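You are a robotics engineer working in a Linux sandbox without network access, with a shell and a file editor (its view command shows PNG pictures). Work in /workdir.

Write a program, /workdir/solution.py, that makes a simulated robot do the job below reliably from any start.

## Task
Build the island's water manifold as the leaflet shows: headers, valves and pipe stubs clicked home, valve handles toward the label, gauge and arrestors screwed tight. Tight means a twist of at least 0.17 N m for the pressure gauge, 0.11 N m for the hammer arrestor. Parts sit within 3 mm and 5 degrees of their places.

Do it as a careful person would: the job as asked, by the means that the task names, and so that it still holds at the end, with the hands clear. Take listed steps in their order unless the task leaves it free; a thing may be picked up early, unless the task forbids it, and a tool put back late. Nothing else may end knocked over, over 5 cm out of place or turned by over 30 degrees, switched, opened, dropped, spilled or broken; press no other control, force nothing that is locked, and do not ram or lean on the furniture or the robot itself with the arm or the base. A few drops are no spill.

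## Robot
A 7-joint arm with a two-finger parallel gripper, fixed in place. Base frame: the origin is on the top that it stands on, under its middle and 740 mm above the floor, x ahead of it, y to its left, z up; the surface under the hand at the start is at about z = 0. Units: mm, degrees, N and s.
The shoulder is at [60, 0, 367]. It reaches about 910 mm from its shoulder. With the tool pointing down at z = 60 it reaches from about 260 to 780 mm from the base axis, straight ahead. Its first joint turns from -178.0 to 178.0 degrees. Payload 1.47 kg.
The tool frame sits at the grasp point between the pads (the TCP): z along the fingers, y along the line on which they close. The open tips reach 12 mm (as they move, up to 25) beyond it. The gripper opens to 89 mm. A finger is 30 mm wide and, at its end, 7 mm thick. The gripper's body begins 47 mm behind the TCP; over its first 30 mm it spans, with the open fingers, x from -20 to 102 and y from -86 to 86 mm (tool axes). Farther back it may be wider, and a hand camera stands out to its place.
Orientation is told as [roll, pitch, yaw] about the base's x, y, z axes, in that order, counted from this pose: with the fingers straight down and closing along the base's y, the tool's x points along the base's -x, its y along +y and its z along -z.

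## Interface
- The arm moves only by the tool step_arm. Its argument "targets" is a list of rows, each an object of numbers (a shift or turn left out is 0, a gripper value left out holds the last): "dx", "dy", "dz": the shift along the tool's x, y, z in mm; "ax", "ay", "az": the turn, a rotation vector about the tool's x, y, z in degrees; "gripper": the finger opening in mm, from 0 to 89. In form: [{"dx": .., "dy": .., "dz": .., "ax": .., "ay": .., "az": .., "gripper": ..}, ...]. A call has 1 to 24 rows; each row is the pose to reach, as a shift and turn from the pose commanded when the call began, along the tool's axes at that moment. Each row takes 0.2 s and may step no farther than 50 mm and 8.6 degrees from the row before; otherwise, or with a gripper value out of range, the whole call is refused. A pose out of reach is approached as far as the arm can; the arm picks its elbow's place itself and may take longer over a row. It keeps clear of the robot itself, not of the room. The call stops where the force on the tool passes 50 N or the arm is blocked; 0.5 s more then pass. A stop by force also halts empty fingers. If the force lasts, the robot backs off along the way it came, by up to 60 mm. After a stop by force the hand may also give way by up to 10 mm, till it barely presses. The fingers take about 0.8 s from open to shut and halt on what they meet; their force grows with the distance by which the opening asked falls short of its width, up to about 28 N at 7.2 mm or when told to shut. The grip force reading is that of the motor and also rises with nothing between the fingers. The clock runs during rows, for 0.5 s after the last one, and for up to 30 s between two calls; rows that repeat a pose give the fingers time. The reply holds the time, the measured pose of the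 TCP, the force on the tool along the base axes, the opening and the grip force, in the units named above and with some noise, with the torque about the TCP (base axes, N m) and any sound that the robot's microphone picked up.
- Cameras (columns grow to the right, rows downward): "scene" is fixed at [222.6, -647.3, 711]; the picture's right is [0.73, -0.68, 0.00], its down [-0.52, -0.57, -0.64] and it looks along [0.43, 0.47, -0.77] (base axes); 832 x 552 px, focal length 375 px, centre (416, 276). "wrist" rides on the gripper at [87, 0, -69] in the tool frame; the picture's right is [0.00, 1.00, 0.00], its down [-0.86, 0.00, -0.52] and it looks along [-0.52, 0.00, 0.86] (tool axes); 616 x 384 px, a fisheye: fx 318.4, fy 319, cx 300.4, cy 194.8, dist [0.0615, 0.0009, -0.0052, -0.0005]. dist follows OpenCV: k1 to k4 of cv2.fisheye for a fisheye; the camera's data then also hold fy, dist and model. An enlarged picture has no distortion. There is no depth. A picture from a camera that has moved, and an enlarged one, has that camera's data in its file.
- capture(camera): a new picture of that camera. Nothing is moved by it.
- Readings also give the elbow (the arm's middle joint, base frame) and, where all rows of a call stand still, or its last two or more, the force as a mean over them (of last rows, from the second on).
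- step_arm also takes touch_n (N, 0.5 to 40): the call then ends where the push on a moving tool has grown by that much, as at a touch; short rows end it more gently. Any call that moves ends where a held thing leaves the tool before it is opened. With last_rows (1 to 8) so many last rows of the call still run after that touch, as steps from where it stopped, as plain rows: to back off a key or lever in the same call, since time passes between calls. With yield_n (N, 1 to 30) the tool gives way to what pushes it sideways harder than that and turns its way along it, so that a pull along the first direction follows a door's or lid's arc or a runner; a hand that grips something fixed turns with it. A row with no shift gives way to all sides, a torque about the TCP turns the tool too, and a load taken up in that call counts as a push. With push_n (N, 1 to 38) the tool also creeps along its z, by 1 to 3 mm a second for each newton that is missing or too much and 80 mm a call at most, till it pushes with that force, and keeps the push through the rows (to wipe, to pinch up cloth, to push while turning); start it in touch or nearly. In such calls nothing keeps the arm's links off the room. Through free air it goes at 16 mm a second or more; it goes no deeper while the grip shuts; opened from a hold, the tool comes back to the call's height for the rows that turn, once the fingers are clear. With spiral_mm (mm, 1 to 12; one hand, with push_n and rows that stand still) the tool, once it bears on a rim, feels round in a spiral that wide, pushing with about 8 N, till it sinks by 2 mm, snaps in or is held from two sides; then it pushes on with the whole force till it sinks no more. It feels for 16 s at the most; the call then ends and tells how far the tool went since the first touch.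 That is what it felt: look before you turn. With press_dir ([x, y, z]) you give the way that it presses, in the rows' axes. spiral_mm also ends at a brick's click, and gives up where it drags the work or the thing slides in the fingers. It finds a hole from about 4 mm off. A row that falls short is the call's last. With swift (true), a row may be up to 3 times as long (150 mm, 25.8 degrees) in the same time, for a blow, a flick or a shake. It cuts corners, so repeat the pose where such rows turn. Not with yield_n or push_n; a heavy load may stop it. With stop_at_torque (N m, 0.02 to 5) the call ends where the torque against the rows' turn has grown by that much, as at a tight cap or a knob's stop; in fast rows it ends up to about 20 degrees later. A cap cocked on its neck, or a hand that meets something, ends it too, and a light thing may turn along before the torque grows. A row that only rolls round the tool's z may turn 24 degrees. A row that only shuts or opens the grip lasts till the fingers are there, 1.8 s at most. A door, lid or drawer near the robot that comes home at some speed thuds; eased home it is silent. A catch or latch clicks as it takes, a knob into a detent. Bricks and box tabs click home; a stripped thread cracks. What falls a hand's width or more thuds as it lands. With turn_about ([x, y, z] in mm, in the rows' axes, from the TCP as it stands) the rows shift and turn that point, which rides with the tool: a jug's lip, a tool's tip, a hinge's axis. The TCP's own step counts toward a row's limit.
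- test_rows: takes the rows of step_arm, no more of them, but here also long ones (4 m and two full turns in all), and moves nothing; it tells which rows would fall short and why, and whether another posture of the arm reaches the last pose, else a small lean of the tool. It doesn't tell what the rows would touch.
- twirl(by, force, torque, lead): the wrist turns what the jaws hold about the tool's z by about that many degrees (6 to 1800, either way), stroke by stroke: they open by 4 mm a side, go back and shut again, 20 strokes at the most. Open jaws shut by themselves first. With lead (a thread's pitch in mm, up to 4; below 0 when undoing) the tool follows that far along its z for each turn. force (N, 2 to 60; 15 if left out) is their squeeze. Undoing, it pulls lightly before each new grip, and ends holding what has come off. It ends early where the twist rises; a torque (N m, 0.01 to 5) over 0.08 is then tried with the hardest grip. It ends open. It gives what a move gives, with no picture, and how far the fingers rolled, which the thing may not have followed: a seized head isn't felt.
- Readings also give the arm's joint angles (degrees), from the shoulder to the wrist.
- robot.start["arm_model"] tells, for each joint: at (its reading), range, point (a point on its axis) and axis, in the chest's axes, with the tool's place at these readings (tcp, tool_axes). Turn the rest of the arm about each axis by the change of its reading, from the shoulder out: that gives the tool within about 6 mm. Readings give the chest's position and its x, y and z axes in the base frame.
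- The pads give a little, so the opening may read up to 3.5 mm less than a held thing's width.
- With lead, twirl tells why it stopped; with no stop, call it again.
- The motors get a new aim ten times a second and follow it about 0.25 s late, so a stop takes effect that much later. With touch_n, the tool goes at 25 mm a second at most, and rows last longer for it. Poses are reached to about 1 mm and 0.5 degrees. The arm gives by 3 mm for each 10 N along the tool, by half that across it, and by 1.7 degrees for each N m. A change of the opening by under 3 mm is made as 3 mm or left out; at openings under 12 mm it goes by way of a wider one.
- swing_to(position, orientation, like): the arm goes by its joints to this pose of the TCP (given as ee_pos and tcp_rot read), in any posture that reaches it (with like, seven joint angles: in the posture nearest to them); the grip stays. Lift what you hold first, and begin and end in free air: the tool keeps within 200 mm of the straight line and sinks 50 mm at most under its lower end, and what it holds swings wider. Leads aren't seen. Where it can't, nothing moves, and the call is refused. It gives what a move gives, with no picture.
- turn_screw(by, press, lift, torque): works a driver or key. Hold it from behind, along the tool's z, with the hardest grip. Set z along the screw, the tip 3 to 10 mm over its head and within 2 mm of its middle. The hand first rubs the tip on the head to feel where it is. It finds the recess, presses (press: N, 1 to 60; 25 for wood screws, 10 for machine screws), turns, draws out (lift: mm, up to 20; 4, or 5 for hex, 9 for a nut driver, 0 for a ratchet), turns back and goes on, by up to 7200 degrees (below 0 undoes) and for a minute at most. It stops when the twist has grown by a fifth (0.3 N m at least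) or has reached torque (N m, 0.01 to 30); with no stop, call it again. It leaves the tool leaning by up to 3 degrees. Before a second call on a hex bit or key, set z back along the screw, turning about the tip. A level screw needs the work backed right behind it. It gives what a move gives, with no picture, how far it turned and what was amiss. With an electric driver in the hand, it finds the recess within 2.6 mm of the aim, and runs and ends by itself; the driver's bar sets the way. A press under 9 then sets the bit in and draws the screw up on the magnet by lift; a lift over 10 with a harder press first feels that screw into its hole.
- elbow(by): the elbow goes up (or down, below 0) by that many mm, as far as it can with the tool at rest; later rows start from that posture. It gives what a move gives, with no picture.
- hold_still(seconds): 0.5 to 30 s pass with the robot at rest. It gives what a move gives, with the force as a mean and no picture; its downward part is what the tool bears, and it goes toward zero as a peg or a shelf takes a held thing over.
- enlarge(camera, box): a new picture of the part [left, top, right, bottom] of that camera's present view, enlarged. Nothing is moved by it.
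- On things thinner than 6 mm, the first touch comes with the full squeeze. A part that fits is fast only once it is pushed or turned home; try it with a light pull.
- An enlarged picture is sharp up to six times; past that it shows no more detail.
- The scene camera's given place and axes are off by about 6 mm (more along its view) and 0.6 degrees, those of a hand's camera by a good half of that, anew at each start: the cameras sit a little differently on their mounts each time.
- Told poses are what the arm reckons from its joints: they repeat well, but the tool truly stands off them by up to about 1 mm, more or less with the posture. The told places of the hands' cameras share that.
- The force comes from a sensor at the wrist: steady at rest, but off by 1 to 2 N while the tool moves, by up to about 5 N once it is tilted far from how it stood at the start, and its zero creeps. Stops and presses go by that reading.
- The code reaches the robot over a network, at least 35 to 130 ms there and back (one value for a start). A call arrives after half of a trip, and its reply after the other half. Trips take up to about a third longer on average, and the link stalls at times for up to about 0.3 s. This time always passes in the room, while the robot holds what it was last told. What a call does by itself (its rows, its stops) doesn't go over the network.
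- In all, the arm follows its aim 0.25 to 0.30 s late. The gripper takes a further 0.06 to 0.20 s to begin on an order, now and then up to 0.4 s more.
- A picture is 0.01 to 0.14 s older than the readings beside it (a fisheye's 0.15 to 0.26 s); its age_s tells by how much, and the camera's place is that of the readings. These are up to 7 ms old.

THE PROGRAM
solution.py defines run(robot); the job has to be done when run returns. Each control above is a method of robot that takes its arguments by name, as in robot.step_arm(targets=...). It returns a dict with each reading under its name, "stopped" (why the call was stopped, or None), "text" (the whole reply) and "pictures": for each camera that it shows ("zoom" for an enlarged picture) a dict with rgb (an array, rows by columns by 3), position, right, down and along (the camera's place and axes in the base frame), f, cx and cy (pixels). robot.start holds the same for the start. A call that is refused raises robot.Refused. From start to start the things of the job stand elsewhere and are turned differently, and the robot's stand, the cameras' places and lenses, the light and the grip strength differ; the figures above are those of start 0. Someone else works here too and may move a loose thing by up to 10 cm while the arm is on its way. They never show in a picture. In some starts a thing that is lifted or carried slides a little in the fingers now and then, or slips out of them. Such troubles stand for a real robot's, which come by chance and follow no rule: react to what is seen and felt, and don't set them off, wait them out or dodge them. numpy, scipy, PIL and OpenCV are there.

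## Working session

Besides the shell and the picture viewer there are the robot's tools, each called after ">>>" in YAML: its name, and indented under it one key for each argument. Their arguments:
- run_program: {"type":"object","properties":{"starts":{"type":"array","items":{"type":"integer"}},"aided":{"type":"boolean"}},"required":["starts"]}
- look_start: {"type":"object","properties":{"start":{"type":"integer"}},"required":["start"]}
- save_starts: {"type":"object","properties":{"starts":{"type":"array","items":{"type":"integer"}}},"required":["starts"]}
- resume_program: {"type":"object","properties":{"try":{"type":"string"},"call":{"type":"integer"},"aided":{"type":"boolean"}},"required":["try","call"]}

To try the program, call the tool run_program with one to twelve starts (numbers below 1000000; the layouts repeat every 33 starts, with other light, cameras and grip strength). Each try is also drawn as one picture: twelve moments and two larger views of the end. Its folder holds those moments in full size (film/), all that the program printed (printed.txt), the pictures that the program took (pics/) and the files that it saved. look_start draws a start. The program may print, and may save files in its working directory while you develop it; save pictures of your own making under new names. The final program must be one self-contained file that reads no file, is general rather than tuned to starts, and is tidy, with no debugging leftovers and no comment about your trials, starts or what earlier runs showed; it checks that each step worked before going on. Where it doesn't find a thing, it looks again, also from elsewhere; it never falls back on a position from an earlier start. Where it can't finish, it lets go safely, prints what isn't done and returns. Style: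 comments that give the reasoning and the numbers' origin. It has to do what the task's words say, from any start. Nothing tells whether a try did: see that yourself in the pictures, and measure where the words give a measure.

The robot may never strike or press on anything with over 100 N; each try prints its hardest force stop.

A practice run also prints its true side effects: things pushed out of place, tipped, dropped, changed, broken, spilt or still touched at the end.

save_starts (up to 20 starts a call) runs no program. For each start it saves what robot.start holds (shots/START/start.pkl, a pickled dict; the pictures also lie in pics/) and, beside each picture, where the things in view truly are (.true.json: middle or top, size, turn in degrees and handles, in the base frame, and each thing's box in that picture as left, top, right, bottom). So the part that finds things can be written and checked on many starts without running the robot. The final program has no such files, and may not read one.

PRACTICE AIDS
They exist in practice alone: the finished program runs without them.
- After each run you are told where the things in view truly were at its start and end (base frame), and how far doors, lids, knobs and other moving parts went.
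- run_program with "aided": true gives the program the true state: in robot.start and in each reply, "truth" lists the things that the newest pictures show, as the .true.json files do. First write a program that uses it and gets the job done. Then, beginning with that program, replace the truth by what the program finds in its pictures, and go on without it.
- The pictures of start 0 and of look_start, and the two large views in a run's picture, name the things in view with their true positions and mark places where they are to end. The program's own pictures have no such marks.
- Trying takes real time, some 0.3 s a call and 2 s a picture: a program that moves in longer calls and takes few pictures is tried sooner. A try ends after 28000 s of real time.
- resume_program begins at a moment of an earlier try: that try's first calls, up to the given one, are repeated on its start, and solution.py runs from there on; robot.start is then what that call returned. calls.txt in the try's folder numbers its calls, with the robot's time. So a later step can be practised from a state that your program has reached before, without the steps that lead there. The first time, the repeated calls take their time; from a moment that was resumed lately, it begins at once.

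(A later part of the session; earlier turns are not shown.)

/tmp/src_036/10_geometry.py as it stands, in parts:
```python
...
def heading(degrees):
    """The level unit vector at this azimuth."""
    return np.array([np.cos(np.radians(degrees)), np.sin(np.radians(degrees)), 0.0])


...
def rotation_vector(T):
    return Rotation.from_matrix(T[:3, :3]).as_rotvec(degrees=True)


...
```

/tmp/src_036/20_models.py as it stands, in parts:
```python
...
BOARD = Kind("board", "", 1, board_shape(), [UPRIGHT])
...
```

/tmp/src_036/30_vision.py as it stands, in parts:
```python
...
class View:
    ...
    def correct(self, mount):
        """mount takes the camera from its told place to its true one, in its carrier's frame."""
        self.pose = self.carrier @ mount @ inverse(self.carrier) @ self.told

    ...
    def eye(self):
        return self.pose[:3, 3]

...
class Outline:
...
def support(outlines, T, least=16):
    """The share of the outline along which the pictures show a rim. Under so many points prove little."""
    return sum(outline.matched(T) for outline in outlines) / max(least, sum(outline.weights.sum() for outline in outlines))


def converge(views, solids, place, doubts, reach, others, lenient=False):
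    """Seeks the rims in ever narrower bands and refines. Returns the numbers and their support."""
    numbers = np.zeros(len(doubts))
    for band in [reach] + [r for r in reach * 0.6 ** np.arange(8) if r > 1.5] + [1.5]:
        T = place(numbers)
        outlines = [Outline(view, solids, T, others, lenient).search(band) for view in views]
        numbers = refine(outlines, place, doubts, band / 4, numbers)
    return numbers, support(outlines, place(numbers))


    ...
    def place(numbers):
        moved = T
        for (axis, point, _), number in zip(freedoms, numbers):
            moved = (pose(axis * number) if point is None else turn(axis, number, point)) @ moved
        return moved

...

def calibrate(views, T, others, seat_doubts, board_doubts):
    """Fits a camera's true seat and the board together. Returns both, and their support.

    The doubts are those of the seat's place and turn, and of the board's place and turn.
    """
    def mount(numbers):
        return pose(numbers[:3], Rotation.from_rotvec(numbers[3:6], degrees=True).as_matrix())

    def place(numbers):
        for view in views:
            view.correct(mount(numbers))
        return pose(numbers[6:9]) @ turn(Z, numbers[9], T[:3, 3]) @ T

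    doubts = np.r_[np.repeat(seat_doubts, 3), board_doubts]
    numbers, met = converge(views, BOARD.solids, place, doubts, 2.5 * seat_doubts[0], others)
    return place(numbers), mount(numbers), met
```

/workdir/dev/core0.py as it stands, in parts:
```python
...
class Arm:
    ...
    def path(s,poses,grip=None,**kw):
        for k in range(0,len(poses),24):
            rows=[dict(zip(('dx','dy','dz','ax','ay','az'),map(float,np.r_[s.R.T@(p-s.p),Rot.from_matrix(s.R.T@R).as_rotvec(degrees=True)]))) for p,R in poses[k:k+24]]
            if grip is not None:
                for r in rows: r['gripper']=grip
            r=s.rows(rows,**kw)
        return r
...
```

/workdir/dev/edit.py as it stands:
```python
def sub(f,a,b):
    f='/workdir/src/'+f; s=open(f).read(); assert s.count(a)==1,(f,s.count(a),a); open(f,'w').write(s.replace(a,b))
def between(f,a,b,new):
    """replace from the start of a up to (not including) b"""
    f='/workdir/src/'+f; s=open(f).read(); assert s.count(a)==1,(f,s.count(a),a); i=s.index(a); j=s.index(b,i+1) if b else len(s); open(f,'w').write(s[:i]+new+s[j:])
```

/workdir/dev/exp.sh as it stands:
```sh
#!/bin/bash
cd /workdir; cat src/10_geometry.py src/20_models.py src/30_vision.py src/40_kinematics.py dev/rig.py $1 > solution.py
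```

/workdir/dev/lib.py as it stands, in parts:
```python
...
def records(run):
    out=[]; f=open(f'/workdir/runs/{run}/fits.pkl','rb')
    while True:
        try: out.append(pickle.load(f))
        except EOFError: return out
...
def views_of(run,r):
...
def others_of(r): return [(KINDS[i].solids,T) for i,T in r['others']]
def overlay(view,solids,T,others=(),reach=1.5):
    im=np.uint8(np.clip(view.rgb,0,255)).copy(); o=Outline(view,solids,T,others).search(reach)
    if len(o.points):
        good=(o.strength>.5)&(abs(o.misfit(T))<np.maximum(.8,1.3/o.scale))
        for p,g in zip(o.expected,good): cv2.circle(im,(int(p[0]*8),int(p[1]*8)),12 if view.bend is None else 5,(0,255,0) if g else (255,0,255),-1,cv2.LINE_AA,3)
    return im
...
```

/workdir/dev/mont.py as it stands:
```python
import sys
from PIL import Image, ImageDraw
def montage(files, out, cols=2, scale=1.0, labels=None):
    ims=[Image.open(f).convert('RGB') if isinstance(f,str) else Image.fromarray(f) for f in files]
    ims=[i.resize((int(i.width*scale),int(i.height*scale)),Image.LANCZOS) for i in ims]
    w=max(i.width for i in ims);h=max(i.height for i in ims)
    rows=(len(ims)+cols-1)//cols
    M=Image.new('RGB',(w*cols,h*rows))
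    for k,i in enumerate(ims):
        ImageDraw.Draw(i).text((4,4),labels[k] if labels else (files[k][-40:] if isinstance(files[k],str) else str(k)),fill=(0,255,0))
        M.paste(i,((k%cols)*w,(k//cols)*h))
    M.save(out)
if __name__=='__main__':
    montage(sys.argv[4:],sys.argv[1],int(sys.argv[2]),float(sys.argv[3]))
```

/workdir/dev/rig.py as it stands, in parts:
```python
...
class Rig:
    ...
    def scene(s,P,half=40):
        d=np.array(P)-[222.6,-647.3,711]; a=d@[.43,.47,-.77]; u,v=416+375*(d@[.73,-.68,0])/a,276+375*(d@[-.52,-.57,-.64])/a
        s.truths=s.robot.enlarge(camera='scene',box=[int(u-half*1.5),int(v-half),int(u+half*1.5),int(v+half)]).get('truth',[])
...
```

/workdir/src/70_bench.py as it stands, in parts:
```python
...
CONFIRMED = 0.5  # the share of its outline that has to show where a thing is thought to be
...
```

```bash
cd /workdir && cat src/60_arm.py
```

```text
# ---------------------------------------------------------------------------------------------
# Driving the arm
# ---------------------------------------------------------------------------------------------

class Setback(Exception):
    """A step has not worked; the hand is to get clear, and the step is to be tried afresh."""


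class NoWay(Setback):
    """No route has been found; nothing has moved."""


class Camera:
    """A camera, with what has been learnt of its true seat on its carrier and of its colour cast."""

    def __init__(self, robot, name, carrier):
        self.robot, self.name = robot, name
        self.mount, self.grey = np.eye(4), np.ones(3)
        self.lens = self.view(robot.start["pictures"][name], carrier, [])

    def view(self, picture, carrier, hiders):
        return View(picture, carrier, self.mount, self.grey, hiders)

    def look(self, carrier, hiders, point=None, radius=None):
        """The whole picture, or an enlarged one of what lies within the radius of a point."""
        if point is None:
            return self.view(self.robot.capture(camera=self.name)["pictures"][self.name], carrier, hiders)
        # The camera rides on its carrier, so the first picture's lens serves for any pose.
        lens, point = self.lens, carry(self.lens.carrier @ inverse(self.mount) @ inverse(carrier), point)
        half = np.clip(lens.focal[0] * np.arctan(radius / np.linalg.norm(point - lens.eye)), 40, lens.size[1] / 2)
        middle = np.clip(lens.pixels(point), half, lens.size - half)
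        reply = self.robot.enlarge(camera=self.name, box=np.r_[middle - half, middle + half].astype(int).tolist())
        _N[2] = reply.get("truth")  #DBG
        return self.view(reply["pictures"]["zoom"], carrier, hiders)


class Arm:
    """The robot's controls in terms of poses, with the latest readings."""

    def __init__(self, robot):
        self.robot, self.snaps = robot, 0
        self.read(robot.start)
        self.aim = self.tool  # the pose last commanded, from which rows count
        self.wrist = Camera(robot, "wrist", self.tool)
        self.scene = Camera(robot, "scene", pose(robot.start["pictures"]["scene"]["position"]))

    def read(self, reply):
        turned = Rotation.from_euler("xyz", reply["tcp_rot"], degrees=True).as_matrix()
        self.tool = pose(reply["ee_pos"], turned) @ FINGERS_DOWN
        self.joints = np.array(reply["joint angles"], float)
        self.force = np.array(reply.get("mean force") or reply["force"], float)
        self.torque, self.width = np.array(reply["torque"], float), reply["width"]
        self.stopped = reply.get("stopped")
        self.snaps += "snap" in str(reply.get("heard"))

    def call(self, control, aim, **arguments):
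        reply = getattr(self.robot, control)(**arguments)
        self.read(reply)
        trace(self, control, arguments, reply, aim)  #DBG
        # Each landing is off by some 0.4 mm of its own. Farther off, the reading is the better guide.
        self.aim = aim if self.miss(aim) < 1.3 and not self.stopped else self.tool

    def miss(self, T):
        """How far the tool is from T, in mm; a degree counts as 2 mm."""
        way = inverse(self.tool) @ T
        return max(np.linalg.norm(way[:3, 3]), 2 * np.linalg.norm(rotation_vector(way)))

    def rest(self):
        self.call("hold_still", self.aim, seconds=0.5)

    def grip(self, width):
        self.call("step_arm", self.aim, targets=[{"gripper": float(np.clip(width, 0, 89))}])

    def step(self, ways, **options):
        """Runs rows, each given as a pose in the frame of the commanded one."""
        rows = [dict(zip(("dx", "dy", "dz", "ax", "ay", "az"), np.r_[way[:3, 3], rotation_vector(way)].tolist()))
                for way in ways]
        self.call("step_arm", self.aim @ ways[-1], targets=rows, **options)

    def move(self, T, step=30, **options):
        """Goes straight to T in rows of this length; ends early where the robot stops the call."""
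        while True:
            way, before = inverse(self.aim) @ T, self.tool
            count = int(max(np.linalg.norm(way[:3, 3]) / step, np.linalg.norm(rotation_vector(way)) / 6)) + 1
            self.step([blend(np.eye(4), way, (i + 1) / count) for i in range(min(count, 24))], **options)
            if count <= 24 or self.stopped or self.miss(before) < 2:
                return

    def shift(self, by, step=30, **options):
        self.move(shifted(self.aim, by), step, **options)

    def settle(self, T):
        """Goes to a pose in free air near things, feeling its way."""
        for _ in range(3):
            self.move(T, 5, touch_n=6)
            if self.miss(T) < 1.3:
                return
        if self.miss(T) > 3:
            raise Setback("the hand was held up on its way")

    def roll(self, angle, step, sink=0.0, **options):
        """Turns the tool about its own axis, in rows of this many degrees."""
        count = int(abs(angle) / step) + 1
        self.step([pose(Z * sink * (i + 1) / count) @ turn(Z, angle * (i + 1) / count) for i in range(count)], **options)

    @property
    def down(self):
        return (self.aim[:3, :3].T @ -Z).tolist()

    def load(self, change, bend):
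        """Changes the force on a tool that is in touch, and offsets the bending by this much push.

        The arm gives by 0.3 mm/N along the tool and half that across it. A push down also bends
        it away from the shoulder, by a measured 0.12 mm/N.
        """
        axes, outward = self.tool[:3, :3], unit((self.tool[:3, 3] - SHOULDER) * (1, 1, 0))
        self.shift(-axes @ ((0.15, 0.15, 0.3) * (axes.T @ change)) - 0.12 * bend * outward, 1.5)

    def bear_down(self, unloaded, limit, lowest):
        """Pushes straight down ever harder, till a snap, this force or this height of the tool.

        The tool gives way to what pushes it aside, so it follows a chamfer into its hole. Returns
        the height at which it first met resistance.
        """
        snaps, held, bent, met = self.snaps, 0, 0, lowest
        for _ in range(18):
            push = self.force - unloaded
            note("  push", push, "over lowest", self.tool[2, 3] - lowest, self.tool[:2, 3], to="fits.txt")  #DBG
            held += push[2] > limit - 4
            met = max(met, self.tool[2, 3]) if push[2] > 4 else met
            if self.snaps > snaps or held > 2 or self.tool[2, 3] < lowest:
                break
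            more = min(8, limit - push[2])
            expected = push[2] + more * (push[2] > 2)
            self.load(np.r_[-0.8 * push[:2], more], expected - bent)
            bent = expected
            if self.stopped:
                break
        return met

    def rock(self, radius):
        """Takes a tool that bears down once round a small circle, as one wiggles a tight fitting."""
        circle = [radius * min(1, k / 2, (22 - k) / 2) * heading(20 * k) for k in range(1, 23)]
        self.step([pose(self.aim[:3, :3].T @ shift) for shift in circle])

    def ease_off(self, unloaded):
        for _ in range(2):
            if np.linalg.norm(self.force - unloaded) > 5:
                self.load(unloaded - self.force, unloaded[2] - self.force[2])

    def raise_elbow(self):
        """Rows let the elbow drift aside; with it up, the arm is in the postures that are planned with."""
        if abs(self.joints[2]) > 60:
            self.call("elbow", self.aim, by=300)

    def hop(self, joints, halvings=3):
        """With a load, swing_to refuses a path that tilts the tool much; half of it tilts less."""
        T = forward(joints)[0, 0]
        angles = Rotation.from_matrix((T @ FINGERS_DOWN)[:3, :3]).as_euler("xyz", degrees=True)
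        try:
            self.call("swing_to", T, position=T[:3, 3].tolist(), orientation=angles.tolist(), like=joints.tolist())
        except self.robot.Refused as refusal:
            note("   refused", self.joints, joints, str(refusal)[:20])  #DBG
            if halvings and np.abs(joints - self.joints).max() > 8 and allowed((self.joints + joints)[None] / 2)[0]:
                self.hop((self.joints + joints) / 2, halvings - 1)
                self.hop(joints, halvings - 1)
            else:
                self.move(T)
        if "left the tool" in str(self.stopped):
            raise Setback("the part slipped out of the fingers")
        if self.miss(T) > 25:
            raise Setback("the arm did not get where it was sent")

    def follow(self, route, holding):
        """Goes through these postures in hops that are short enough to keep to the planned path."""
        width = self.width
        for end in route:
            start = self.joints
            count = int(np.abs(end - start).max() / (35 if holding else 50)) + 1
            for joints in np.linspace(start, end, count + 1)[1:]:
                if np.abs(joints - self.joints).max() > 1.5 and joints[1] > -34:
                    self.hop(joints)
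                if holding and self.width < width - 6:
                    raise Setback("the part slipped out of the fingers")

    def look(self, point=None, radius=None):
        """A view from the wrist."""
        self.rest()  # the fisheye's picture is up to 0.26 s old
        hiders = [(finger_shapes(round(self.width)) + HAND_BODY[:1], self.tool), (STAND, np.eye(4))]
        view = self.wrist.look(self.tool, hiders, point, radius); view.state = ("wrist", self.tool, round(self.width), self.joints); return view  #DBG
        return self.wrist.look(self.tool, hiders, point, radius)

    def look_from_afar(self, point, radius):
        """A view from the fixed camera, in which the arm may be in the way."""
        _, forearm, wrist = forward(self.joints)[:, 0]
        hiders = [(finger_shapes(round(self.width)) + HAND_BODY, self.tool), (FOREARM_SHAPE, forearm),
                  (WRIST_SHAPE, wrist), (STAND, np.eye(4))]
        view = self.scene.look(self.scene.lens.carrier, hiders, point, radius); view.state = ("scene", self.tool, round(self.width), self.joints); return view  #DBG
        return self.scene.look(self.scene.lens.carrier, hiders, point, radius)
```

```bash
cd /workdir && cat src/70_bench.py
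```

```text
# ---------------------------------------------------------------------------------------------
# Keeping track of the things on the bench, and moving them
# ---------------------------------------------------------------------------------------------

CONFIRMED = 0.5  # the share of its outline that has to show where a thing is thought to be
OVER_ALL = 300  # the leaflet, the tallest thing, is 265 mm high
# Six looks from 520 mm cover the bench; in the board's frame.
SURVEY = [(-400, -110), (-400, 230), (0, 230), (400, 230), (400, -110), (0, 0)]


class Bench:
    """What is known of the bench, and the handling of its parts."""

    def __init__(self, robot):
        self.arm = Arm(robot)
        self.things = []
        self.held, self.hold = None, None  # the part in the fingers, and its pose in the tool's frame
        self.traces = []  # the places at which things were lost from sight
        self.phantoms = []  # and those things
        self.scene_usable = True

    @property
    def board(self):
        return self.things[0].pose

    def others(self, thing):
        return [other for other in self.things if other is not thing]

    def space(self, without=None):
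        """The obstacles. Till the leaflet has been found, the arm stays above its height."""
        seen = any(thing.kind is LEAFLET for thing in self.things)
        return Space(self.others(without or self.held), 0 if seen else OVER_ALL)

    def missing(self, kind):
        return kind.count - sum(thing.kind is kind for thing in self.things)

    def travel(self, joints, opening=89):
        """Swings to a posture. Empty fingers go no wider than the opening for which there is room there."""
        arm = self.arm
        opening = max(20, min(opening, arm.width))
        if not self.held and abs(arm.width - opening) > 3:
            arm.grip(opening)
        load = carry(self.hold, self.held.kind.points[::4]) if self.held else np.zeros((0, 3))
        route = self.space().route(arm.joints, joints, arm.width, load)
        if route is None:
            raise NoWay("no clear way for the arm")
        arm.follow(route, self.held is not None)

    def go_and_look(self, point, distance, radius=None, **wishes):
        """A view of a point from above; of all round it, unless a radius is given."""
        arm, space = self.arm, self.space()
        for further in (0, 70, 150):
            for joints in itertools.islice(space.lookouts(point, distance + further, arm.joints, **wishes), 2):
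                with contextlib.suppress(NoWay):
                    self.travel(joints)
                    if arm.width < 85:
                        arm.grip(89)
                    return arm.look(point, radius) if radius else arm.look()
        raise Setback("no place to look from")

    # ----- finding things -----

    def survey(self, height):
        """Finds the board, calibrates the camera on it, and finds all the rest, looking from this height."""
        arm, views, self.things = self.arm, [], []
        arm.shift(Z * max(0, OVER_ALL + 60 - arm.tool[2, 3]))
        arm.raise_elbow()
        # A glimpse of the board's corner can pass for the whole, the wrong way round, with a merit of 1.2.
        for bearing, least in ((0, 1.35), (-35, 1.35), (35, LIKELY)):
            views.append(self.go_and_look(heading(bearing) * 340, height, roll=bearing - 90))
            views = self.balanced(arm.wrist, views)
            self.things = locate(views, BOARD, [], 1, least)
            if self.things:
                break
        else:
            raise Setback("the board is nowhere to be seen")
        # With the hand this high, the fixed camera has a free view of the board.
        afar = [arm.look_from_afar(carry(self.board, X * x), radius) for x, radius in ((0, 380), (-100, 150), (100, 150))]
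        views = self.balanced(arm.wrist, views + list(self.views_of_bench(SURVEY[:-1], height)))
        self.adjust_wrist_camera(views)
        for view in views:
            view.strike_out(self.things)
        self.add_missing(views)
        if self.missing(LEAFLET):
            raise Setback("the leaflet, which the arm has to keep clear of, is nowhere to be seen")
        # Only close views from several sides tell the camera's place from its turn.
        along, close = azimuth(self.board[:3, 0]), []
        for side, roll in ((0, 90), (90, 0), (180, 270), (90, 180)):
            with contextlib.suppress(Setback):  # any of them can be done without
                close.append(self.go_and_look(self.board[:3, 3], 260, 200, bearing=along + side, roll=along + roll))
        self.adjust_wrist_camera(views + close)
        self.review(views + close, self.things)
        self.adjust_scene_camera(self.balanced(arm.scene, afar))
        self.restock(KINDS)
        note("board", self.board[:3, 3], azimuth(self.board[:3, 0]), "grey", (arm.wrist.grey * 100).round(), (arm.scene.grey * 100).round())  #DBG
        pickle.dump([(KINDS.index(t.kind), t.pose) for t in self.things], open("things.pkl", "wb"))  #DBG

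    def views_of_bench(self, places, height=520):
        places = [carry(self.board, (*place, -BOARD_TOP)) for place in places]
        if np.linalg.norm(places[-1] - self.arm.tool[:3, 3]) < np.linalg.norm(places[0] - self.arm.tool[:3, 3]):
            places.reverse()
        for place in places:
            with contextlib.suppress(Setback):  # the other looks overlap this one
                yield self.go_and_look(place, height, roll=azimuth(place - SHOULDER) - 90)

    @staticmethod
    def balanced(camera, views):
        """The same views with the colour cast that they show taken out."""
        camera.grey = bench_grey([view.picture["rgb"] for view in views[:1 if camera.name == "scene" else None]])
        out = [camera.view(view.picture, view.carrier, view.hiders) for view in views]  #DBG
        for a, b in zip(out, views): a.state = b.state  #DBG
        return out  #DBG
        return [camera.view(view.picture, view.carrier, view.hiders) for view in views]

    def adjust_wrist_camera(self, views):
        """Its seat is off by some 3.5 mm and 0.35 degrees; the bench is level and near z = 0."""
        board = self.things[0]
        level = frame((*board.place[:2], BOARD_TOP), Z, board.pose[:3, 0])
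        board.pose, self.arm.wrist.mount, met = calibrate(
            views, level, [thing.body for thing in self.others(board)], (3.5, 0.35), (10, 10, 0.3, 3))
        note("calibrated", met, self.arm.wrist.mount[:3, 3], rotation_vector(self.arm.wrist.mount) * 10, board.place)  #DBG
        board.built = True
        if met < CONFIRMED:
            raise Setback("the board does not show clearly")

    def adjust_scene_camera(self, views):
        """Its seat is off by some 6 mm and 0.6 degrees; the board's place is known by now."""
        others = [thing.body for thing in self.things[1:]]
        _, self.arm.scene.mount, met = calibrate(views, self.board, others, (8, 0.6), [0.01] * 4)
        note("scene", met, self.arm.scene.mount[:3, 3], rotation_vector(self.arm.scene.mount) * 10)  #DBG
        record("scene", self.arm, views, BOARD, self.board, others, self.board, met)  #DBG
        self.scene_usable = met > CONFIRMED

    def add_missing(self, views, least=LIKELY):
        for kind in KINDS:
            if self.missing(kind):
                found = locate(views, kind, self.things, self.missing(kind), least, self.phantoms)
                note("found", kind, len(found), "of", self.missing(kind), *[t.place.round() for t in found])  #DBG
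                self.things += found

    def level(self, thing):
        """The height of what lies under a loose thing: the board or the bench."""
        return BOARD_TOP if (np.abs(carry(inverse(self.board), thing.place)[:2]) < (180, 108)).all() else 0

    def confirm(self, views, thing):
        """Refines a loose thing's pose. False if it should show in the views but doesn't, None if hidden."""
        others = neighbours(self.others(thing), thing.kind, thing.pose)
        shares = [in_view(view, thing, others) for view in views]
        ranked = sorted(zip(shares, views), key=lambda entry: np.linalg.norm(entry[1].eye - thing.place) / (entry[0] + 0.01))
        useful = [view for share, view in ranked if share > 0.35][:3]
        if not useful:
            return None
        T, met = refit(useful, thing, others, self.level(thing))
        note("  confirm", thing.kind, thing.place, met, max(shares), off(thing.pose, T), to="fits.txt")  #DBG
        record("confirm", self.arm, useful, thing.kind, thing.pose, others, T, met)  #DBG
        # The gauge's dark case hardly shows on a dark bench. Where a thing is gone, 0.2 shows at most.
        if met >= (0.35 if thing.kind is GAUGE else CONFIRMED):
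            thing.pose = T
            return True
        return False if max(shares) > 0.6 else None

    def forget(self, thing):
        note("lost sight of", thing.kind, thing.place)  #DBG
        self.things.remove(thing)
        self.phantoms.append(thing)
        self.traces.append(thing.place * (1, 1, 0))

    def review(self, views, things):
        """Brings these things up to date, and forgets those that are no longer where they were."""
        for thing in [thing for thing in things if not thing.built]:
            if self.confirm(views, thing) is False and thing.kind is not LEAFLET:
                self.forget(thing)

    def restock(self, kinds):
        """Looks for things of these kinds that are missing: where they were lost, then all over."""
        def looks():
            while self.traces:
                place = self.traces.pop()
                yield self.go_and_look(place, 380)
                yield self.go_and_look(place, 300, bearing=azimuth(place - SHOULDER) + 100)
            yield from self.views_of_bench(SURVEY)

        views, more = [], looks()
        while any(self.missing(kind) for kind in kinds):
            view = next(more, None)
            if view is None:
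                # What is left may lie in shadow: take a poorer match, to be checked from close by.
                self.add_missing(views, 0.9)
                break
            self.review([view], [thing for thing in self.things if np.linalg.norm(thing.place - view.eye) < 560])
            view.strike_out(self.things)
            views.append(view)
            self.add_missing(views[-2:])
        self.traces.clear()

    def inspect(self, thing):
        """Looks over a part and its surroundings. Returns the view."""
        view = self.go_and_look(thing.place, 180 + thing.kind.radius)
        self.review([view], [other for other in self.things
                             if np.linalg.norm(other.place - thing.place) < 140 + other.kind.radius + thing.kind.radius])
        if self.traces:
            raise Setback("something is no longer where it was")
        return view

    # ----- taking and setting down -----

    def pick(self, thing, grasp, stance, overview):
        """Takes a part and lifts it clear."""
        arm, planned = self.arm, thing.pose
        # The camera looks through between the fingers.
        roomy = stance.opening < 50 and self.space(thing).hand_cost(stance.above, 50, 0 * Z) == 0
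        self.travel(stance.joints, 50 if roomy else stance.opening)
        view = arm.look(thing.place, thing.kind.radius + 25)
        if self.confirm([view], thing) is False:
            self.forget(thing)
            raise Setback(f"the {thing.kind} is no longer where it was")
        alone = thing.pose
        if np.linalg.norm(alone[:3, 3] - planned[:3, 3]) < 3:
            self.confirm([view, overview], thing)
        note("  pick", thing.kind, thing.place, "alone", off(planned, alone), "both", off(planned, thing.pose))  #DBG
        # The plan moves with the part over the bench, but keeps its height and its slant.
        lengthwise = 2 if abs(planned[2, 2]) < 0.9 else 0
        yaw = 0 if thing.kind.round and lengthwise == 0 else (
            azimuth(thing.pose[:3, lengthwise]) - azimuth(planned[:3, lengthwise]) + 180) % 360 - 180
        shift = (thing.place - planned[:3, 3]) * (1, 1, 0)
        if np.linalg.norm(shift) > 5 or abs(yaw) > 6:
            raise Setback(f"the {thing.kind} has shifted")
        thing.pose = pose(shift) @ turn(Z, yaw, planned[:3, 3]) @ planned
        T = thing.pose @ grasp.pose
        exit_shifts = self.space(thing).way_out(thing, T, grasp.width)
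        if exit_shifts is None:
            raise Setback(f"the {thing.kind} is stuck under the robot's plate")
        arm.grip(stance.opening)
        arm.settle(shifted(T, stance.way * 32))
        arm.move(T, 2.5, touch_n=5)
        if arm.miss(T) > 3:
            raise Setback(f"the fingers met something on their way to the {thing.kind}")
        aim = carry(inverse(arm.tool), T[:3, 3])
        arm.grip(0)
        note("  gripped", arm.width, "of", grasp.width, "aim", aim, "F", arm.force, "tilt", angle_between(T[:3, 2], -Z), "open", stance.opening)  #DBG
        if not grasp.width - 4 < arm.width < grasp.width + 2:
            arm.grip(stance.opening)
            raise Setback(f"the fingers did not close on the {thing.kind}")
        # Closing has drawn the part into the middle between the fingers.
        self.held, self.hold = thing, pose(aim * (1, 0, 1)) @ inverse(grasp.pose)
        for shift in exit_shifts:
            arm.move(shifted(T, shift), 4, touch_n=15)
        arm.move(shifted(T, sum(exit_shifts[-1:]) + Z * 30), 5, touch_n=20)
        if arm.stopped and arm.width > 9:
            arm.move(T, 3, touch_n=5)
            self.let_go(stance)
            raise Setback(f"the {thing.kind} does not come free")
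        self.still_held()
        arm.move(shifted(T, sum(exit_shifts[-1:]) * (1 - Z) + stance.way * LIFT), 20)

    def still_held(self):
        if self.arm.width < 9:
            raise Setback("the part slipped out of the fingers")

    def sight(self, base, point):
        """How far a fixed thing lies off its supposed place near this point, as the hand now sees it.

        The arm's reckoning is off by up to 1 mm, and differently in each posture.
        """
        self.held.pose = self.arm.tool @ self.hold
        view = self.arm.look(point, np.clip(0.6 * base.kind.radius, 45, 200))
        others = neighbours(self.others(base), base.kind, base.pose)
        fitted, met = fit([view], base.kind.solids, base.pose, [(X, None, 1.2), (Y, None, 1.2), (Z, None, 0.3)], 4, others)
        note("  sight", base.kind, met, off(base.pose, fitted))  #DBG
        record("sight", self.arm, [view], base.kind, base.pose, others, fitted, met)  #DBG
        return (fitted - base.pose)[:3, 3] * (met > CONFIRMED)

    def check_hold(self, drift, over_board):
        """Measures how the part sits in the fingers, in which it may have slid or tipped."""
        self.still_held()
        arm, kind = self.arm, self.held.kind
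        middle = carry(arm.tool, self.hold[:3, 3])
        views = [arm.look(middle, min(kind.radius + 12, 110))]
        _N[1] = _N[2]  #DBG
        if self.scene_usable and over_board:  # it was calibrated there, and is 5 mm off elsewhere
            views.append(arm.look_from_afar(middle, kind.radius + 20))
            views[1].pose = shifted(views[1].pose, drift)
        _N[2] = (_N[1] or []) + (_N[2] or []); _N[3] = drift  #DBG
        T = arm.tool @ self.hold
        others = neighbours(self.others(self.held), kind, T)
        fitted = refit_held(views, kind, T, arm.width, others)
        record("hold", arm, views, kind, T, others, fitted, 0)  #DBG
        if fitted is None:
            raise Setback(f"the {kind} can't be made out in the fingers")
        self.hold = inverse(arm.tool) @ fitted

    def bring(self, goals, height, base):
        """Carries the held part to this height over the best goal, which lies on the base, if any.

        Returns that goal, the stance, and the pose of the tool that takes the part there.
        """
        width, drift = self.arm.width, np.zeros(3)
        for looked in (False, True):
            self.still_held()
            put = self.space().put(Grasp(inverse(self.hold), round(width), 0), goals, self.arm.joints)
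            if put is None:
                raise Setback(f"the {self.held.kind} can't be put there as it is held")
            _, goal, stance = put
            if self.arm.miss(stance.above) > 60 + LIFT * looked:
                self.travel(stance.joints)
                looked = False
            if not looked:
                self.arm.settle(shifted(stance.tool, Z * height))
                if base:
                    drift = self.sight(base, goal[:3, 3] - Z * (30 + 20 * (base.kind.name == "valve")))
                self.check_hold(drift, base is not None)
            # The goal stays unless the part has slid so far that another is better.
            goals = [(cost - 2 * (T is goal), T) for cost, T in goals]
        return goal, stance, shifted(goal, drift) @ inverse(self.hold)

    def let_go(self, stance):
        """Opens the fingers and draws the hand back."""
        self.held.pose = self.arm.tool @ self.hold
        self.held = None
        self.arm.grip(stance.opening)
        self.arm.shift(stance.way * 20, 4, touch_n=12)
        self.arm.shift(stance.way * (LIFT - 20), 15, touch_n=12)

    def set_down(self, goals):
        """Sets the held part down on the bench, gently, at one of these goals."""
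        thing = self.held
        # If it has slid in the grip, the fingers may reach the bench first; it then drops the last bit.
        goals = [(cost + drop / 2, shifted(T, Z * drop)) for cost, T in goals for drop in (0, 3, 9)]
        goal, stance, T = self.bring(goals, 35, None)
        self.arm.settle(shifted(T, Z * 20))
        self.arm.move(shifted(T, -Z * 1.5), 2, touch_n=4)
        note("  set down", thing.kind, goal[:3, 3], "short by", self.arm.tool[2, 3] - T[2, 3], self.arm.force)  #DBG
        self.let_go(stance)
        thing.pose = at_rest(thing.kind, thing.pose, 0)

    def recover(self):
        """After a setback: frees the hand of what it holds, and gets it clear."""
        arm = self.arm
        if self.held and arm.width < 9:
            self.held.pose = arm.tool @ self.hold
            self.forget(self.held)
            self.held = None
        if self.held:
            try:
                arm.shift(Z * 40, 5, touch_n=15)
                space = self.space()
                self.set_down([(0, T) for spot in space.free_spots(arm.tool[:3, 3]) for T in space.perches(self.held.kind, spot)])
            except Setback as setback:
                note("  recover:", setback)  #DBG
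                if arm.width > 9:
                    arm.shift(-Z * arm.tool[2, 3], 3, touch_n=4)
                    arm.grip(arm.width + 10)
                self.held.pose = arm.tool @ self.hold
                self.forget(self.held)
                self.held = None
        if arm.tool[2, 3] < 200:
            arm.shift(unit(Z - arm.tool[:3, 1] * arm.tool[2, 1]) * min(LIFT, 200 - arm.tool[2, 3]), 6, touch_n=15)
```

```bash
cd /workdir && cat dev/lib.py dev/edit.py dev/sb && cat dev/show.py && ls runs | tail -20
```

```text
import sys,glob,json,pickle,os
sys.path.insert(0,'/workdir/dev')
import numpy as np
from PIL import Image
from mont import montage
np.set_printoptions(precision=2,suppress=True,linewidth=170)
for _f in sorted(glob.glob('/workdir/src/*.py')):
    exec(compile(open(_f).read(),_f,'exec'))
def load(path):
    path=path[:-4] if path.endswith('.png') else path
    d=json.load(open(path+'.json')); d['rgb']=np.array(Image.open(path+'.png').convert('RGB'))
    if 'dist' in d: d['dist']=np.array(d['dist'])
    return d
def fixpose(f): return pose(f[:3],Rotation.from_rotvec(f[3:6],degrees=True).as_matrix())
def draw(view,things,im=None,scale=1,reach=1.5,colour=None):
    if im is None: im=cv2.resize(np.uint8(np.clip(view.rgb,0,255)),None,fx=scale,fy=scale,interpolation=cv2.INTER_CUBIC)
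    for solids,T in things:
        o=Outline(view,solids,T).search(reach)
        if not len(o.points): continue
        good=(o.strength>.5)&(abs(o.misfit(T))<np.maximum(.8,1.3/o.scale))
        for p,g in zip((o.expected+.5)*scale-.5,good): cv2.circle(im,(int(p[0]*8),int(p[1]*8)),8 if view.bend is None else 4,colour or ((0,255,0) if g else (255,0,255)),-1,cv2.LINE_AA,3)
    return im
def ortho(s,O,U,V,ur,vr,sc,grid=10):
    u=np.arange(ur[0],ur[1],1/sc);v=np.arange(vr[1],vr[0],-1/sc)
    P=np.array(O)+u[None,:,None]*np.array(U)+v[:,None,None]*np.array(V)
    m=s.pixels(P).astype(np.float32); im=np.uint8(np.clip(cv2.remap(s.rgb,m[...,0],m[...,1],cv2.INTER_CUBIC),0,255))
    if grid:
        o=im.copy()
        for g in np.arange(np.ceil(ur[0]/grid)*grid,ur[1],grid): x=int(round((g-ur[0])*sc)); cv2.line(o,(x,0),(x,len(v)),(0,255,0),1)
        for g in np.arange(np.ceil(vr[0]/grid)*grid,vr[1],grid): y=int(round((vr[1]-g)*sc)); cv2.line(o,(0,y),(len(u),y),(0,255,0),1)
        im=cv2.addWeighted(im,.7,o,.3,0); k=max(1,int(np.ceil(35/(grid*sc))))*grid
        for g in np.arange(np.ceil(ur[0]/k)*k,ur[1],k): cv2.putText(im,f'{g:.0f}',(int((g-ur[0])*sc)+1,len(v)-3),0,.4,(255,255,0))
        for g in np.arange(np.ceil(vr[0]/k)*k,vr[1],k): cv2.putText(im,f'{g:.0f}',(1,int((vr[1]-g)*sc)-1),0,.4,(255,255,0))
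    return im
def shapefit(views,build,par,place,pp,doubts=None,reaches=(4,3,2,1.5,1.5),mountfree=False,log=True):
    """fit shape parameters (dict) and pose parameters (array; place(pp)->T, may set view poses)"""
    from scipy.optimize import least_squares
    keys=list(par); x0=np.r_[[par[k] for k in keys],pp]; x=x0.copy(); n=len(keys)
    for r in reaches:
        S=build(dict(zip(keys,x[:n]))); T=place(x[n:])
        os_=[Outline(v,S,T).search(r) for v in views]
        C=np.vstack([s.corners for s in S]); D=[]
        for i in range(n):
            y=x[:n].copy(); y[i]+=.01; D.append((np.vstack([s.corners for s in build(dict(zip(keys,y)))])-C)/.01)
        D=np.array(D); own=np.concatenate([[i]*len(s.corners) for i,s in enumerate(S)]); col=np.array([S[i].colour for i in own])
        M=[]
        for o in os_:
            m=np.zeros((n,len(o.points),3))
            for j,p in enumerate(o.points):
                best=(9,)
                for i,s in enumerate(S):
                    if s.colour!=o.palette[j] or abs((s.planes[:,:3]@p+s.planes[:,3]).max())>.05: continue
                    idx=np.where(own==i)[0]; d=C[idx]-p; L=np.linalg.norm(d,axis=1)+1e-9; c=(d/L[:,None])@(d/L[:,None]).T
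                    a,b=np.unravel_index(c.argmin(),c.shape)
                    if c[a,b]<best[0]: best=(c[a,b],idx[a],idx[b],L[b]/(L[a]+L[b]))
                if len(best)>1: m[:,j]=D[:,best[1]]*best[3]+D[:,best[2]]*(1-best[3])
            M.append(m)
        base=[o.points.copy() for o in os_]; xb=x.copy()
        def res(y):
            T=place(y[n:]); out=[]
            for o,b,m in zip(os_,base,M):
                o.points=b+np.tensordot(y[:n]-xb[:n],m,1); out.append(o.misfit(T)*np.sqrt(o.weights*o.strength*np.minimum(1,o.scale/2)))
            return np.concatenate(out+[(y-x0)*.03])
        s=least_squares(res,x,loss='cauchy',f_scale=r/6); x=s.x
    print({k:round(float(v),2) for k,v in zip(keys,x[:n])},x[n:],'support',round(support(os_,place(x[n:])),2),'med',np.median(abs(s.fun[s.fun!=0])).round(3))
    return build(dict(zip(keys,x[:n]))),place(x[n:]),x[n:]
def truth(s):
    out={}
    for c in ('scene','wrist'):
        d=json.load(open(f'/workdir/shots/{s%33}/pics/000_{c}.true.json'))
        for t in d['things']: out[(t['name'],tuple(t['centre']))]=t
    return list(out.values())
def survey_pics(run): return [load(f) for f in sorted(glob.glob(f'/workdir/runs/{run}/pics/*_wrist.png'))[1:7]]
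MOUNT=pose([87,0,-69],np.c_[[0,1,0],[-.856,0,-.517],[-.517,0,.856]])
def mkview(p,mount=np.eye(4),grey=np.ones(3),w=88,tool=None):
    if tool is None:
        told=pose(p['position'],Rotation.from_matrix(np.c_[p['right'],p['down'],p['along']]).as_matrix()); tool=told@inverse(MOUNT)
    return View(p,tool,mount,grey,[(finger_shapes(w),tool),(STAND,np.eye(4))])
COL={'blue':(60,110,255),'red':(230,40,40),'copper':(200,110,60),'brass':(220,190,60),'wood':(190,160,110),'white':(240,240,240),'black':(20,20,20),'plain':(150,150,150)}
def topdown(things,extra=(),x=(-150,850),y=(-900,800),sc=0.45,title=''):
    im=np.full((int((x[1]-x[0])*sc),int((y[1]-y[0])*sc),3),100,np.uint8)
    S=[(s.colour,carry(T,s.corners)) for solids,T in [t.body for t in things]+[(STAND[:3],np.eye(4))]+list(extra) for s in solids]
    for c,P in sorted(S,key=lambda e:e[1][:,2].max()):
        h=cv2.convexHull(np.int32(np.c_[(y[1]-P[:,1]),(x[1]-P[:,0])]*sc*16)); cv2.fillConvexPoly(im,h,COL[c],cv2.LINE_AA,4)
    cv2.putText(im,title,(5,15),0,.5,(255,255,0)); return im
def rested(t):
    if t.kind is not BOARD:
        R=max(t.kind.rests,key=lambda R:R[2,:3]@t.pose[2,:3]); a=np.argmin(abs(R[2,:3])); t.pose=pose([*t.place[:2],0])@turn(Z,azimuth(t.pose[:3,a])-azimuth(R[:3,a]))@R
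    return t
def layout(r): return [rested(Thing(KINDS[i],T)) for i,T in pickle.load(open(f'/tmp/k{r}.pkl','rb'))]
def records(run):
    out=[]; f=open(f'/workdir/runs/{run}/fits.pkl','rb')
    while True:
        try: out.append(pickle.load(f))
        except EOFError: return out
@functools.cache
def _index(run): return [(p[:-5],json.load(open(p))) for p in sorted(glob.glob(f'/workdir/runs/{run}/pics/*.json')) if 'true' not in p]
def views_of(run,r):
    V=[]
    for pos,along,f,chk,carrier,(cam,tool,w,q) in r['views']:
        C=[e[0] for e in _index(run) if np.linalg.norm(np.array(e[1]['position'])-pos)<.15 and abs(e[1]['f']-f)<.2 and np.abs(np.array(e[1]['along'])-along).max()<2e-4]
        for p in C:
            d=load(p)
            if int(d['rgb'][::16,::16].sum())==chk: break
        if cam=='wrist': H=[(finger_shapes(w)+HAND_BODY[:1],tool),(STAND,np.eye(4))]
        else:
            _,fa,wr=forward(q)[:,0]; H=[(finger_shapes(w)+HAND_BODY,tool),(FOREARM_SHAPE,fa),(WRIST_SHAPE,wr),(STAND,np.eye(4))]
        V.append(View(d,carrier,*r['cams'][cam],H)); V[-1].name=os.path.basename(p)
        if cam=='scene' and r['tag']=='hold' and r.get('drift') is not None: V[-1].pose=shifted(V[-1].pose,r['drift'])
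    return V
TN={'header':'header','valve':'valve','stub':'stub','arrestor':'arrestor','gauge':'gauge'}
def true_of(r):
    k=KINDS[r['kind']]; C=[t for t in r['truth'] or [] if k.name in t['name']]
    return min(C,key=lambda t:np.linalg.norm(t['centre']-r['T'][:3,3])) if C else None
def box_middle(k,T): return carry(T,(k.corners.min(0)+k.corners.max(0))/2)
def others_of(r): return [(KINDS[i].solids,T) for i,T in r['others']]
def overlay(view,solids,T,others=(),reach=1.5):
    im=np.uint8(np.clip(view.rgb,0,255)).copy(); o=Outline(view,solids,T,others).search(reach)
    if len(o.points):
        good=(o.strength>.5)&(abs(o.misfit(T))<np.maximum(.8,1.3/o.scale))
        for p,g in zip(o.expected,good): cv2.circle(im,(int(p[0]*8),int(p[1]*8)),12 if view.bend is None else 5,(0,255,0) if g else (255,0,255),-1,cv2.LINE_AA,3)
    return im
def states(run): return sorted((float(os.path.basename(f)[6:-4]),f) for f in glob.glob(f'/workdir/runs/{run}/state_*.pkl'))
def state(run,t):
    d=pickle.load(open([f for a,f in states(run) if a<=t][-1],'rb')); things=[]
    for i,T,b,c in d['things']: things.append(Thing(KINDS[i],T,b)); things[-1].clicked=c
    return things
def sub(f,a,b):
    f='/workdir/src/'+f; s=open(f).read(); assert s.count(a)==1,(f,s.count(a),a); open(f,'w').write(s.replace(a,b))
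def between(f,a,b,new):
    """replace from the start of a up to (not including) b"""
    f='/workdir/src/'+f; s=open(f).read(); assert s.count(a)==1,(f,s.count(a),a); i=s.index(a); j=s.index(b,i+1) if b else len(s); open(f,'w').write(s[:i]+new+s[j:])
#!/bin/bash
for d in /workdir/runs/$1_*; do echo "== ${d##*/} $(grep END $d/log.txt)"; grep -e SETBACK -e 'lost sight' -e 'recover' -e Traceback -e blocked $d/log.txt | cut -c1-140; done
from lib import *
# show.py RUN:t ... -> /tmp/a.png, fitted overlays of each view
ims=[]
for a in sys.argv[1:]:
    run,t=a.split(':'); r=min(records(run),key=lambda r:abs(r['t']-float(t))+(0 if r['tag']==os.environ.get('TAG',r['tag']) else 1e4)); k=KINDS[r['kind']]
    for v in views_of(run,r)[:int(os.environ.get('N',2))]:
        T=r['fitted'] if r['fitted'] is not None and 'NOM' not in os.environ else r['T']
        im=cv2.resize(overlay(v,k.solids,T,others_of(r)),(400,400),interpolation=cv2.INTER_AREA); cv2.putText(im,f"{run} {r['t']}",(3,12),0,.45,(255,255,0)); ims.append(im)
while len(ims)%4: ims.append(0*ims[0])
Image.fromarray(np.vstack([np.hstack(ims[i:i+4]) for i in range(0,len(ims),4)])).save('/tmp/a.png')
034_start4
034_start9
035_start1
035_start10
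035_start11
035_start2
035_start6
035_start8
036_start13
036_start14
036_start15
036_start16
036_start18
036_start19
037_start46
037_start47
037_start52
037_start53
037_start54
037_start55
```

```bash
cd /workdir && cat > /tmp/e1.py <<'EOF'
from edit import *
sub('30_vision.py','''def converge(views, solids, place, doubts, reach, others, lenient=False):
    """Seeks the rims in ever narrower bands and refines. Returns the numbers and their support."""
    numbers = np.zeros(len(doubts))
''','''def converge(views, solids, place, doubts, reach, others, lenient=False, start=0):
    """Seeks the rims in ever narrower bands and refines. Returns the numbers and their support."""
    numbers = np.zeros(len(doubts)) + start
''')
sub('30_vision.py','''    numbers, met = converge(views, BOARD.solids, place, doubts, 2.5 * seat_doubts[0], others)
    return place(numbers), mount(numbers), met''','''    numbers, met = converge(views, BOARD.solids, place, doubts, 2.5 * seat_doubts[0], others)
    # The fit can take the board's upper edge for its lower one; a start from elsewhere then does better.
    for bearing in range(0, 360, 60):
        if met < 0.75:
            start = np.r_[1.5 * seat_doubts[0] * heading(bearing), np.zeros(7)]
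            again = converge(views, BOARD.solids, place, doubts, 1.2 * seat_doubts[0], others, start=start)
            numbers, met = again if again[1] > met else (numbers, met)
    return place(numbers), mount(numbers), met''')
sub('70_bench.py','self.scene_usable = met > CONFIRMED','self.scene_usable = met > 0.7  # a sound fit has 0.8 and more, one on the wrong edges under 0.6')
EOF
dev/py /tmp/e1.py
cat > /tmp/t1.py <<'EOF'
from lib import *
import time
for run in sorted(os.path.basename(p) for p in glob.glob('/workdir/runs/03[5-7]_*')):
    R=[r for r in records(run) if r['tag']=='scene']
    if not R: continue
    r=R[-1]; V=views_of(run,r); t=time.time()
    _,m,met=calibrate(V,r['T'],others_of(r),(8,.6),[.01]*4)
    print(run,round(r['met'],2),'->',round(met,2),m[:3,3].round(0),rotation_vector(m).round(1),round(time.time()-t,1))
EOF
export OMP_NUM_THREADS=1 OPENBLAS_NUM_THREADS=1; dev/py /tmp/t1.py; grep -h calibrated runs/03[5-7]*/log.txt | awk '{print $2}' | sort | head -5
```

```text
035_start1 0.92 -> 0.92 [-7.  4.  7.] [-0.2  0.3  0.3] 0.7
035_start10 0.98 -> 0.98 [-3.  7. -2.] [-0.   0.1  0.1] 0.7
035_start11 0.94 -> 0.94 [ 4. -7. 11.] [-0.4  0.5 -0.3] 0.7
035_start2 0.82 -> 0.82 [-2. -1.  6.] [ 0.2 -0.1  0.1] 0.8
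035_start6 0.96 -> 0.96 [2. 1. 2.] [-0.4  0.2 -0.1] 0.8
035_start8 0.96 -> 0.96 [7. 0. 3.] [ 0.5  0.1 -0.3] 0.8
0.67
0.71
0.71
0.71
0.73Traceback (most recent call last):
  File "/tmp/t1.py", line 4, in <module>
    R=[r for r in records(run) if r['tag']=='scene']
                  ~~~~~~~^^^^^
  File "/workdir/dev/lib.py", line 92, in records
    out=[]; f=open(f'/workdir/runs/{run}/fits.pkl','rb')
              ~~~~^^^^^^^^^^^^^^^^^^^^^^^^^^^^^^^^^^^^^^
FileNotFoundError: [Errno 2] No such file or directory: '/workdir/runs/036_start13/fits.pkl'
```

```bash
cd /workdir && cat > /tmp/e1.py <<'EOF'
from edit import *
between('30_vision.py','    numbers, met = converge(views, BOARD.solids, place, doubts, 2.5','    return place(numbers), mount(numbers), met','''    numbers, met = converge(views, BOARD.solids, place, doubts, 2.5 * seat_doubts[0], others, start=np.pad(shift, (0, 7)))
''')
sub('30_vision.py','def calibrate(views, T, others, seat_doubts, board_doubts):','def calibrate(views, T, others, seat_doubts, board_doubts, shift=(0, 0, 0)):')
sub('30_vision.py','''    """Fits a camera's true seat and the board together. Returns both, and their support.
''','''    """Fits a camera's true seat, from this shift on, and the board together. Returns both, and their support.
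''')
sub('70_bench.py','''        _, self.arm.scene.mount, met = calibrate(views, self.board, others, (8, 0.6), [0.01] * 4)
''','''        # From afar the board's upper edge can pass for its lower one, so the fit is begun from all sides.
        shifts = [np.zeros(3)] + [14 * heading(bearing) for bearing in range(0, 360, 60)]
        fits = [calibrate(views, self.board, others, (8, 0.6), [0.01] * 4, shift) for shift in shifts]
        _, self.arm.scene.mount, met = max(fits, key=lambda entry: entry[2])
''')
EOF
dev/py /tmp/e1.py
cat > /tmp/t1.py <<'EOF'
from lib import *
import time
for run in sorted(os.path.basename(p) for p in glob.glob('/workdir/runs/037_*')):
    R=[r for r in records(run) if r['tag']=='scene']
    if not R: continue
    r=R[-1]; V=views_of(run,r); t=time.time()
    F=[calibrate(V,r['T'],others_of(r),(8,.6),[.01]*4,s) for s in [np.zeros(3)] + [14 * heading(bearing) for bearing in range(0, 360, 60)]]
    _,m,met=max(F,key=lambda e:e[2])
    print(run,round(r['met'],2),'->',np.array([f[2] for f in F]),m[:3,3].round(0),rotation_vector(m).round(1),round(time.time()-t,1))
EOF
export OMP_NUM_THREADS=1 OPENBLAS_NUM_THREADS=1; dev/py /tmp/t1.py; ls runs/036_start13 runs/037_start54 | head -30; df -h /workdir | tail -1
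```

```text
037_start46 0.92 -> [0.9 0.9 0.9 0.9 0.9 0.9 0.9] [0. 3. 9.] [-0.2 -0.3 -0. ] 5.1
037_start47 0.96 -> [1. 1. 1. 1. 1. 1. 1.] [ 1. -4. -5.] [-0.2 -0.2 -0.2] 5.2
037_start52 0.98 -> [1. 1. 1. 1. 1. 1. 1.] [ 1. 14. 12.] [ 0.3  0.1 -0. ] 5.3
037_start53 0.97 -> [1. 1. 1. 1. 1. 1. 1.] [2. 5. 2.] [0.1 0.3 0.4] 5.3
037_start54 0.55 -> [0.6 0.4 0.6 0.6 0.6 0.6 0.6] [  2. -21. -27.] [2.5 0.1 0.7] 5.3
037_start55 0.88 -> [0.9 0.9 0.9 0.9 0.9 0.9 0.9] [-3. -6.  8.] [-0.4 -0.3 -0. ] 5.1
runs/036_start13:
calls.txt
film
film.png
log.txt
pics
printed.txt
solution.py
trace.txt

runs/037_start54:
calls.txt
film
film.png
fits.pkl
fits.txt
log.txt
pics
printed.txt
solution.py
state_1122.8.pkl
state_1274.9.pkl
state_1395.3.pkl
state_1510.0.pkl
state_1624.6.pkl
state_171.3.pkl
state_1723.6.pkl
state_1734.1.pkl
state_1834.2.pkl
state_1871.2.pkl
/dev/vda        252G  4.3G   77G   6% /
```

```bash
cd /workdir && cat > /tmp/t1.py <<'EOF'
from lib import *
run='037_start54'
r=[r for r in records(run) if r['tag']=='scene'][-1]; V=views_of(run,r)
ims=[]
for v in V: v.correct(np.eye(4))
ims.append(cv2.resize(overlay(V[1],BOARD.solids,r['T'],others_of(r)),(560,560)))
for s,reach in itertools.product([(0,0,0),(9,0,0),(-9,0,0),(0,9,0),(0,-9,0),(0,0,9),(0,0,-9)],(8,3)):
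    T,m,met=calibrate(V,r['T'],others_of(r),(reach,.6),[.01]*4,s); print(s,reach,round(met,2),m[:3,3].round(0),rotation_vector(m).round(1))
T,m,met=calibrate(V,r['T'],others_of(r),(8,.6),[.01]*4)
ims.append(cv2.resize(overlay(V[1],BOARD.solids,r['T'],others_of(r)),(560,560)))
Image.fromarray(np.hstack(ims)).save('/tmp/a.png')
EOF
export OMP_NUM_THREADS=1 OPENBLAS_NUM_THREADS=1; dev/py /tmp/t1.py
```

```text
(0, 0, 0) 8 0.55 [  2. -21. -27.] [2.5 0.1 0.7]
(0, 0, 0) 3 0.41 [-1. -5.  7.] [-0.1  0.2  0.5]
(9, 0, 0) 8 0.55 [  2. -21. -27.] [2.5 0.1 0.7]
(9, 0, 0) 3 0.12 [ 1. 15. -3.] [-0.3 -0.7 -0. ]
(-9, 0, 0) 8 0.55 [  2. -21. -27.] [2.5 0.1 0.7]
(-9, 0, 0) 3 0.43 [-2. -9.  3.] [0.1 0.  0.5]
(0, 9, 0) 8 0.55 [  2. -21. -27.] [2.5 0.1 0.7]
(0, 9, 0) 3 0.45 [-2. -0.  2.] [ 0.3 -0.   0.5]
(0, -9, 0) 8 0.55 [  2. -21. -27.] [2.5 0.1 0.7]
(0, -9, 0) 3 0.43 [-2. -9.  3.] [0.1 0.  0.5]
(0, 0, 9) 8 0.55 [  2. -21. -27.] [2.5 0.1 0.7]
(0, 0, 9) 3 0.5 [-4.  2.  2.] [ 0.2 -0.2  0.5]
(0, 0, -9) 8 0.55 [  2. -21. -27.] [2.5 0.1 0.7]
(0, 0, -9) 3 0.43 [-2. -9.  3.] [0.1 0.  0.5]
```

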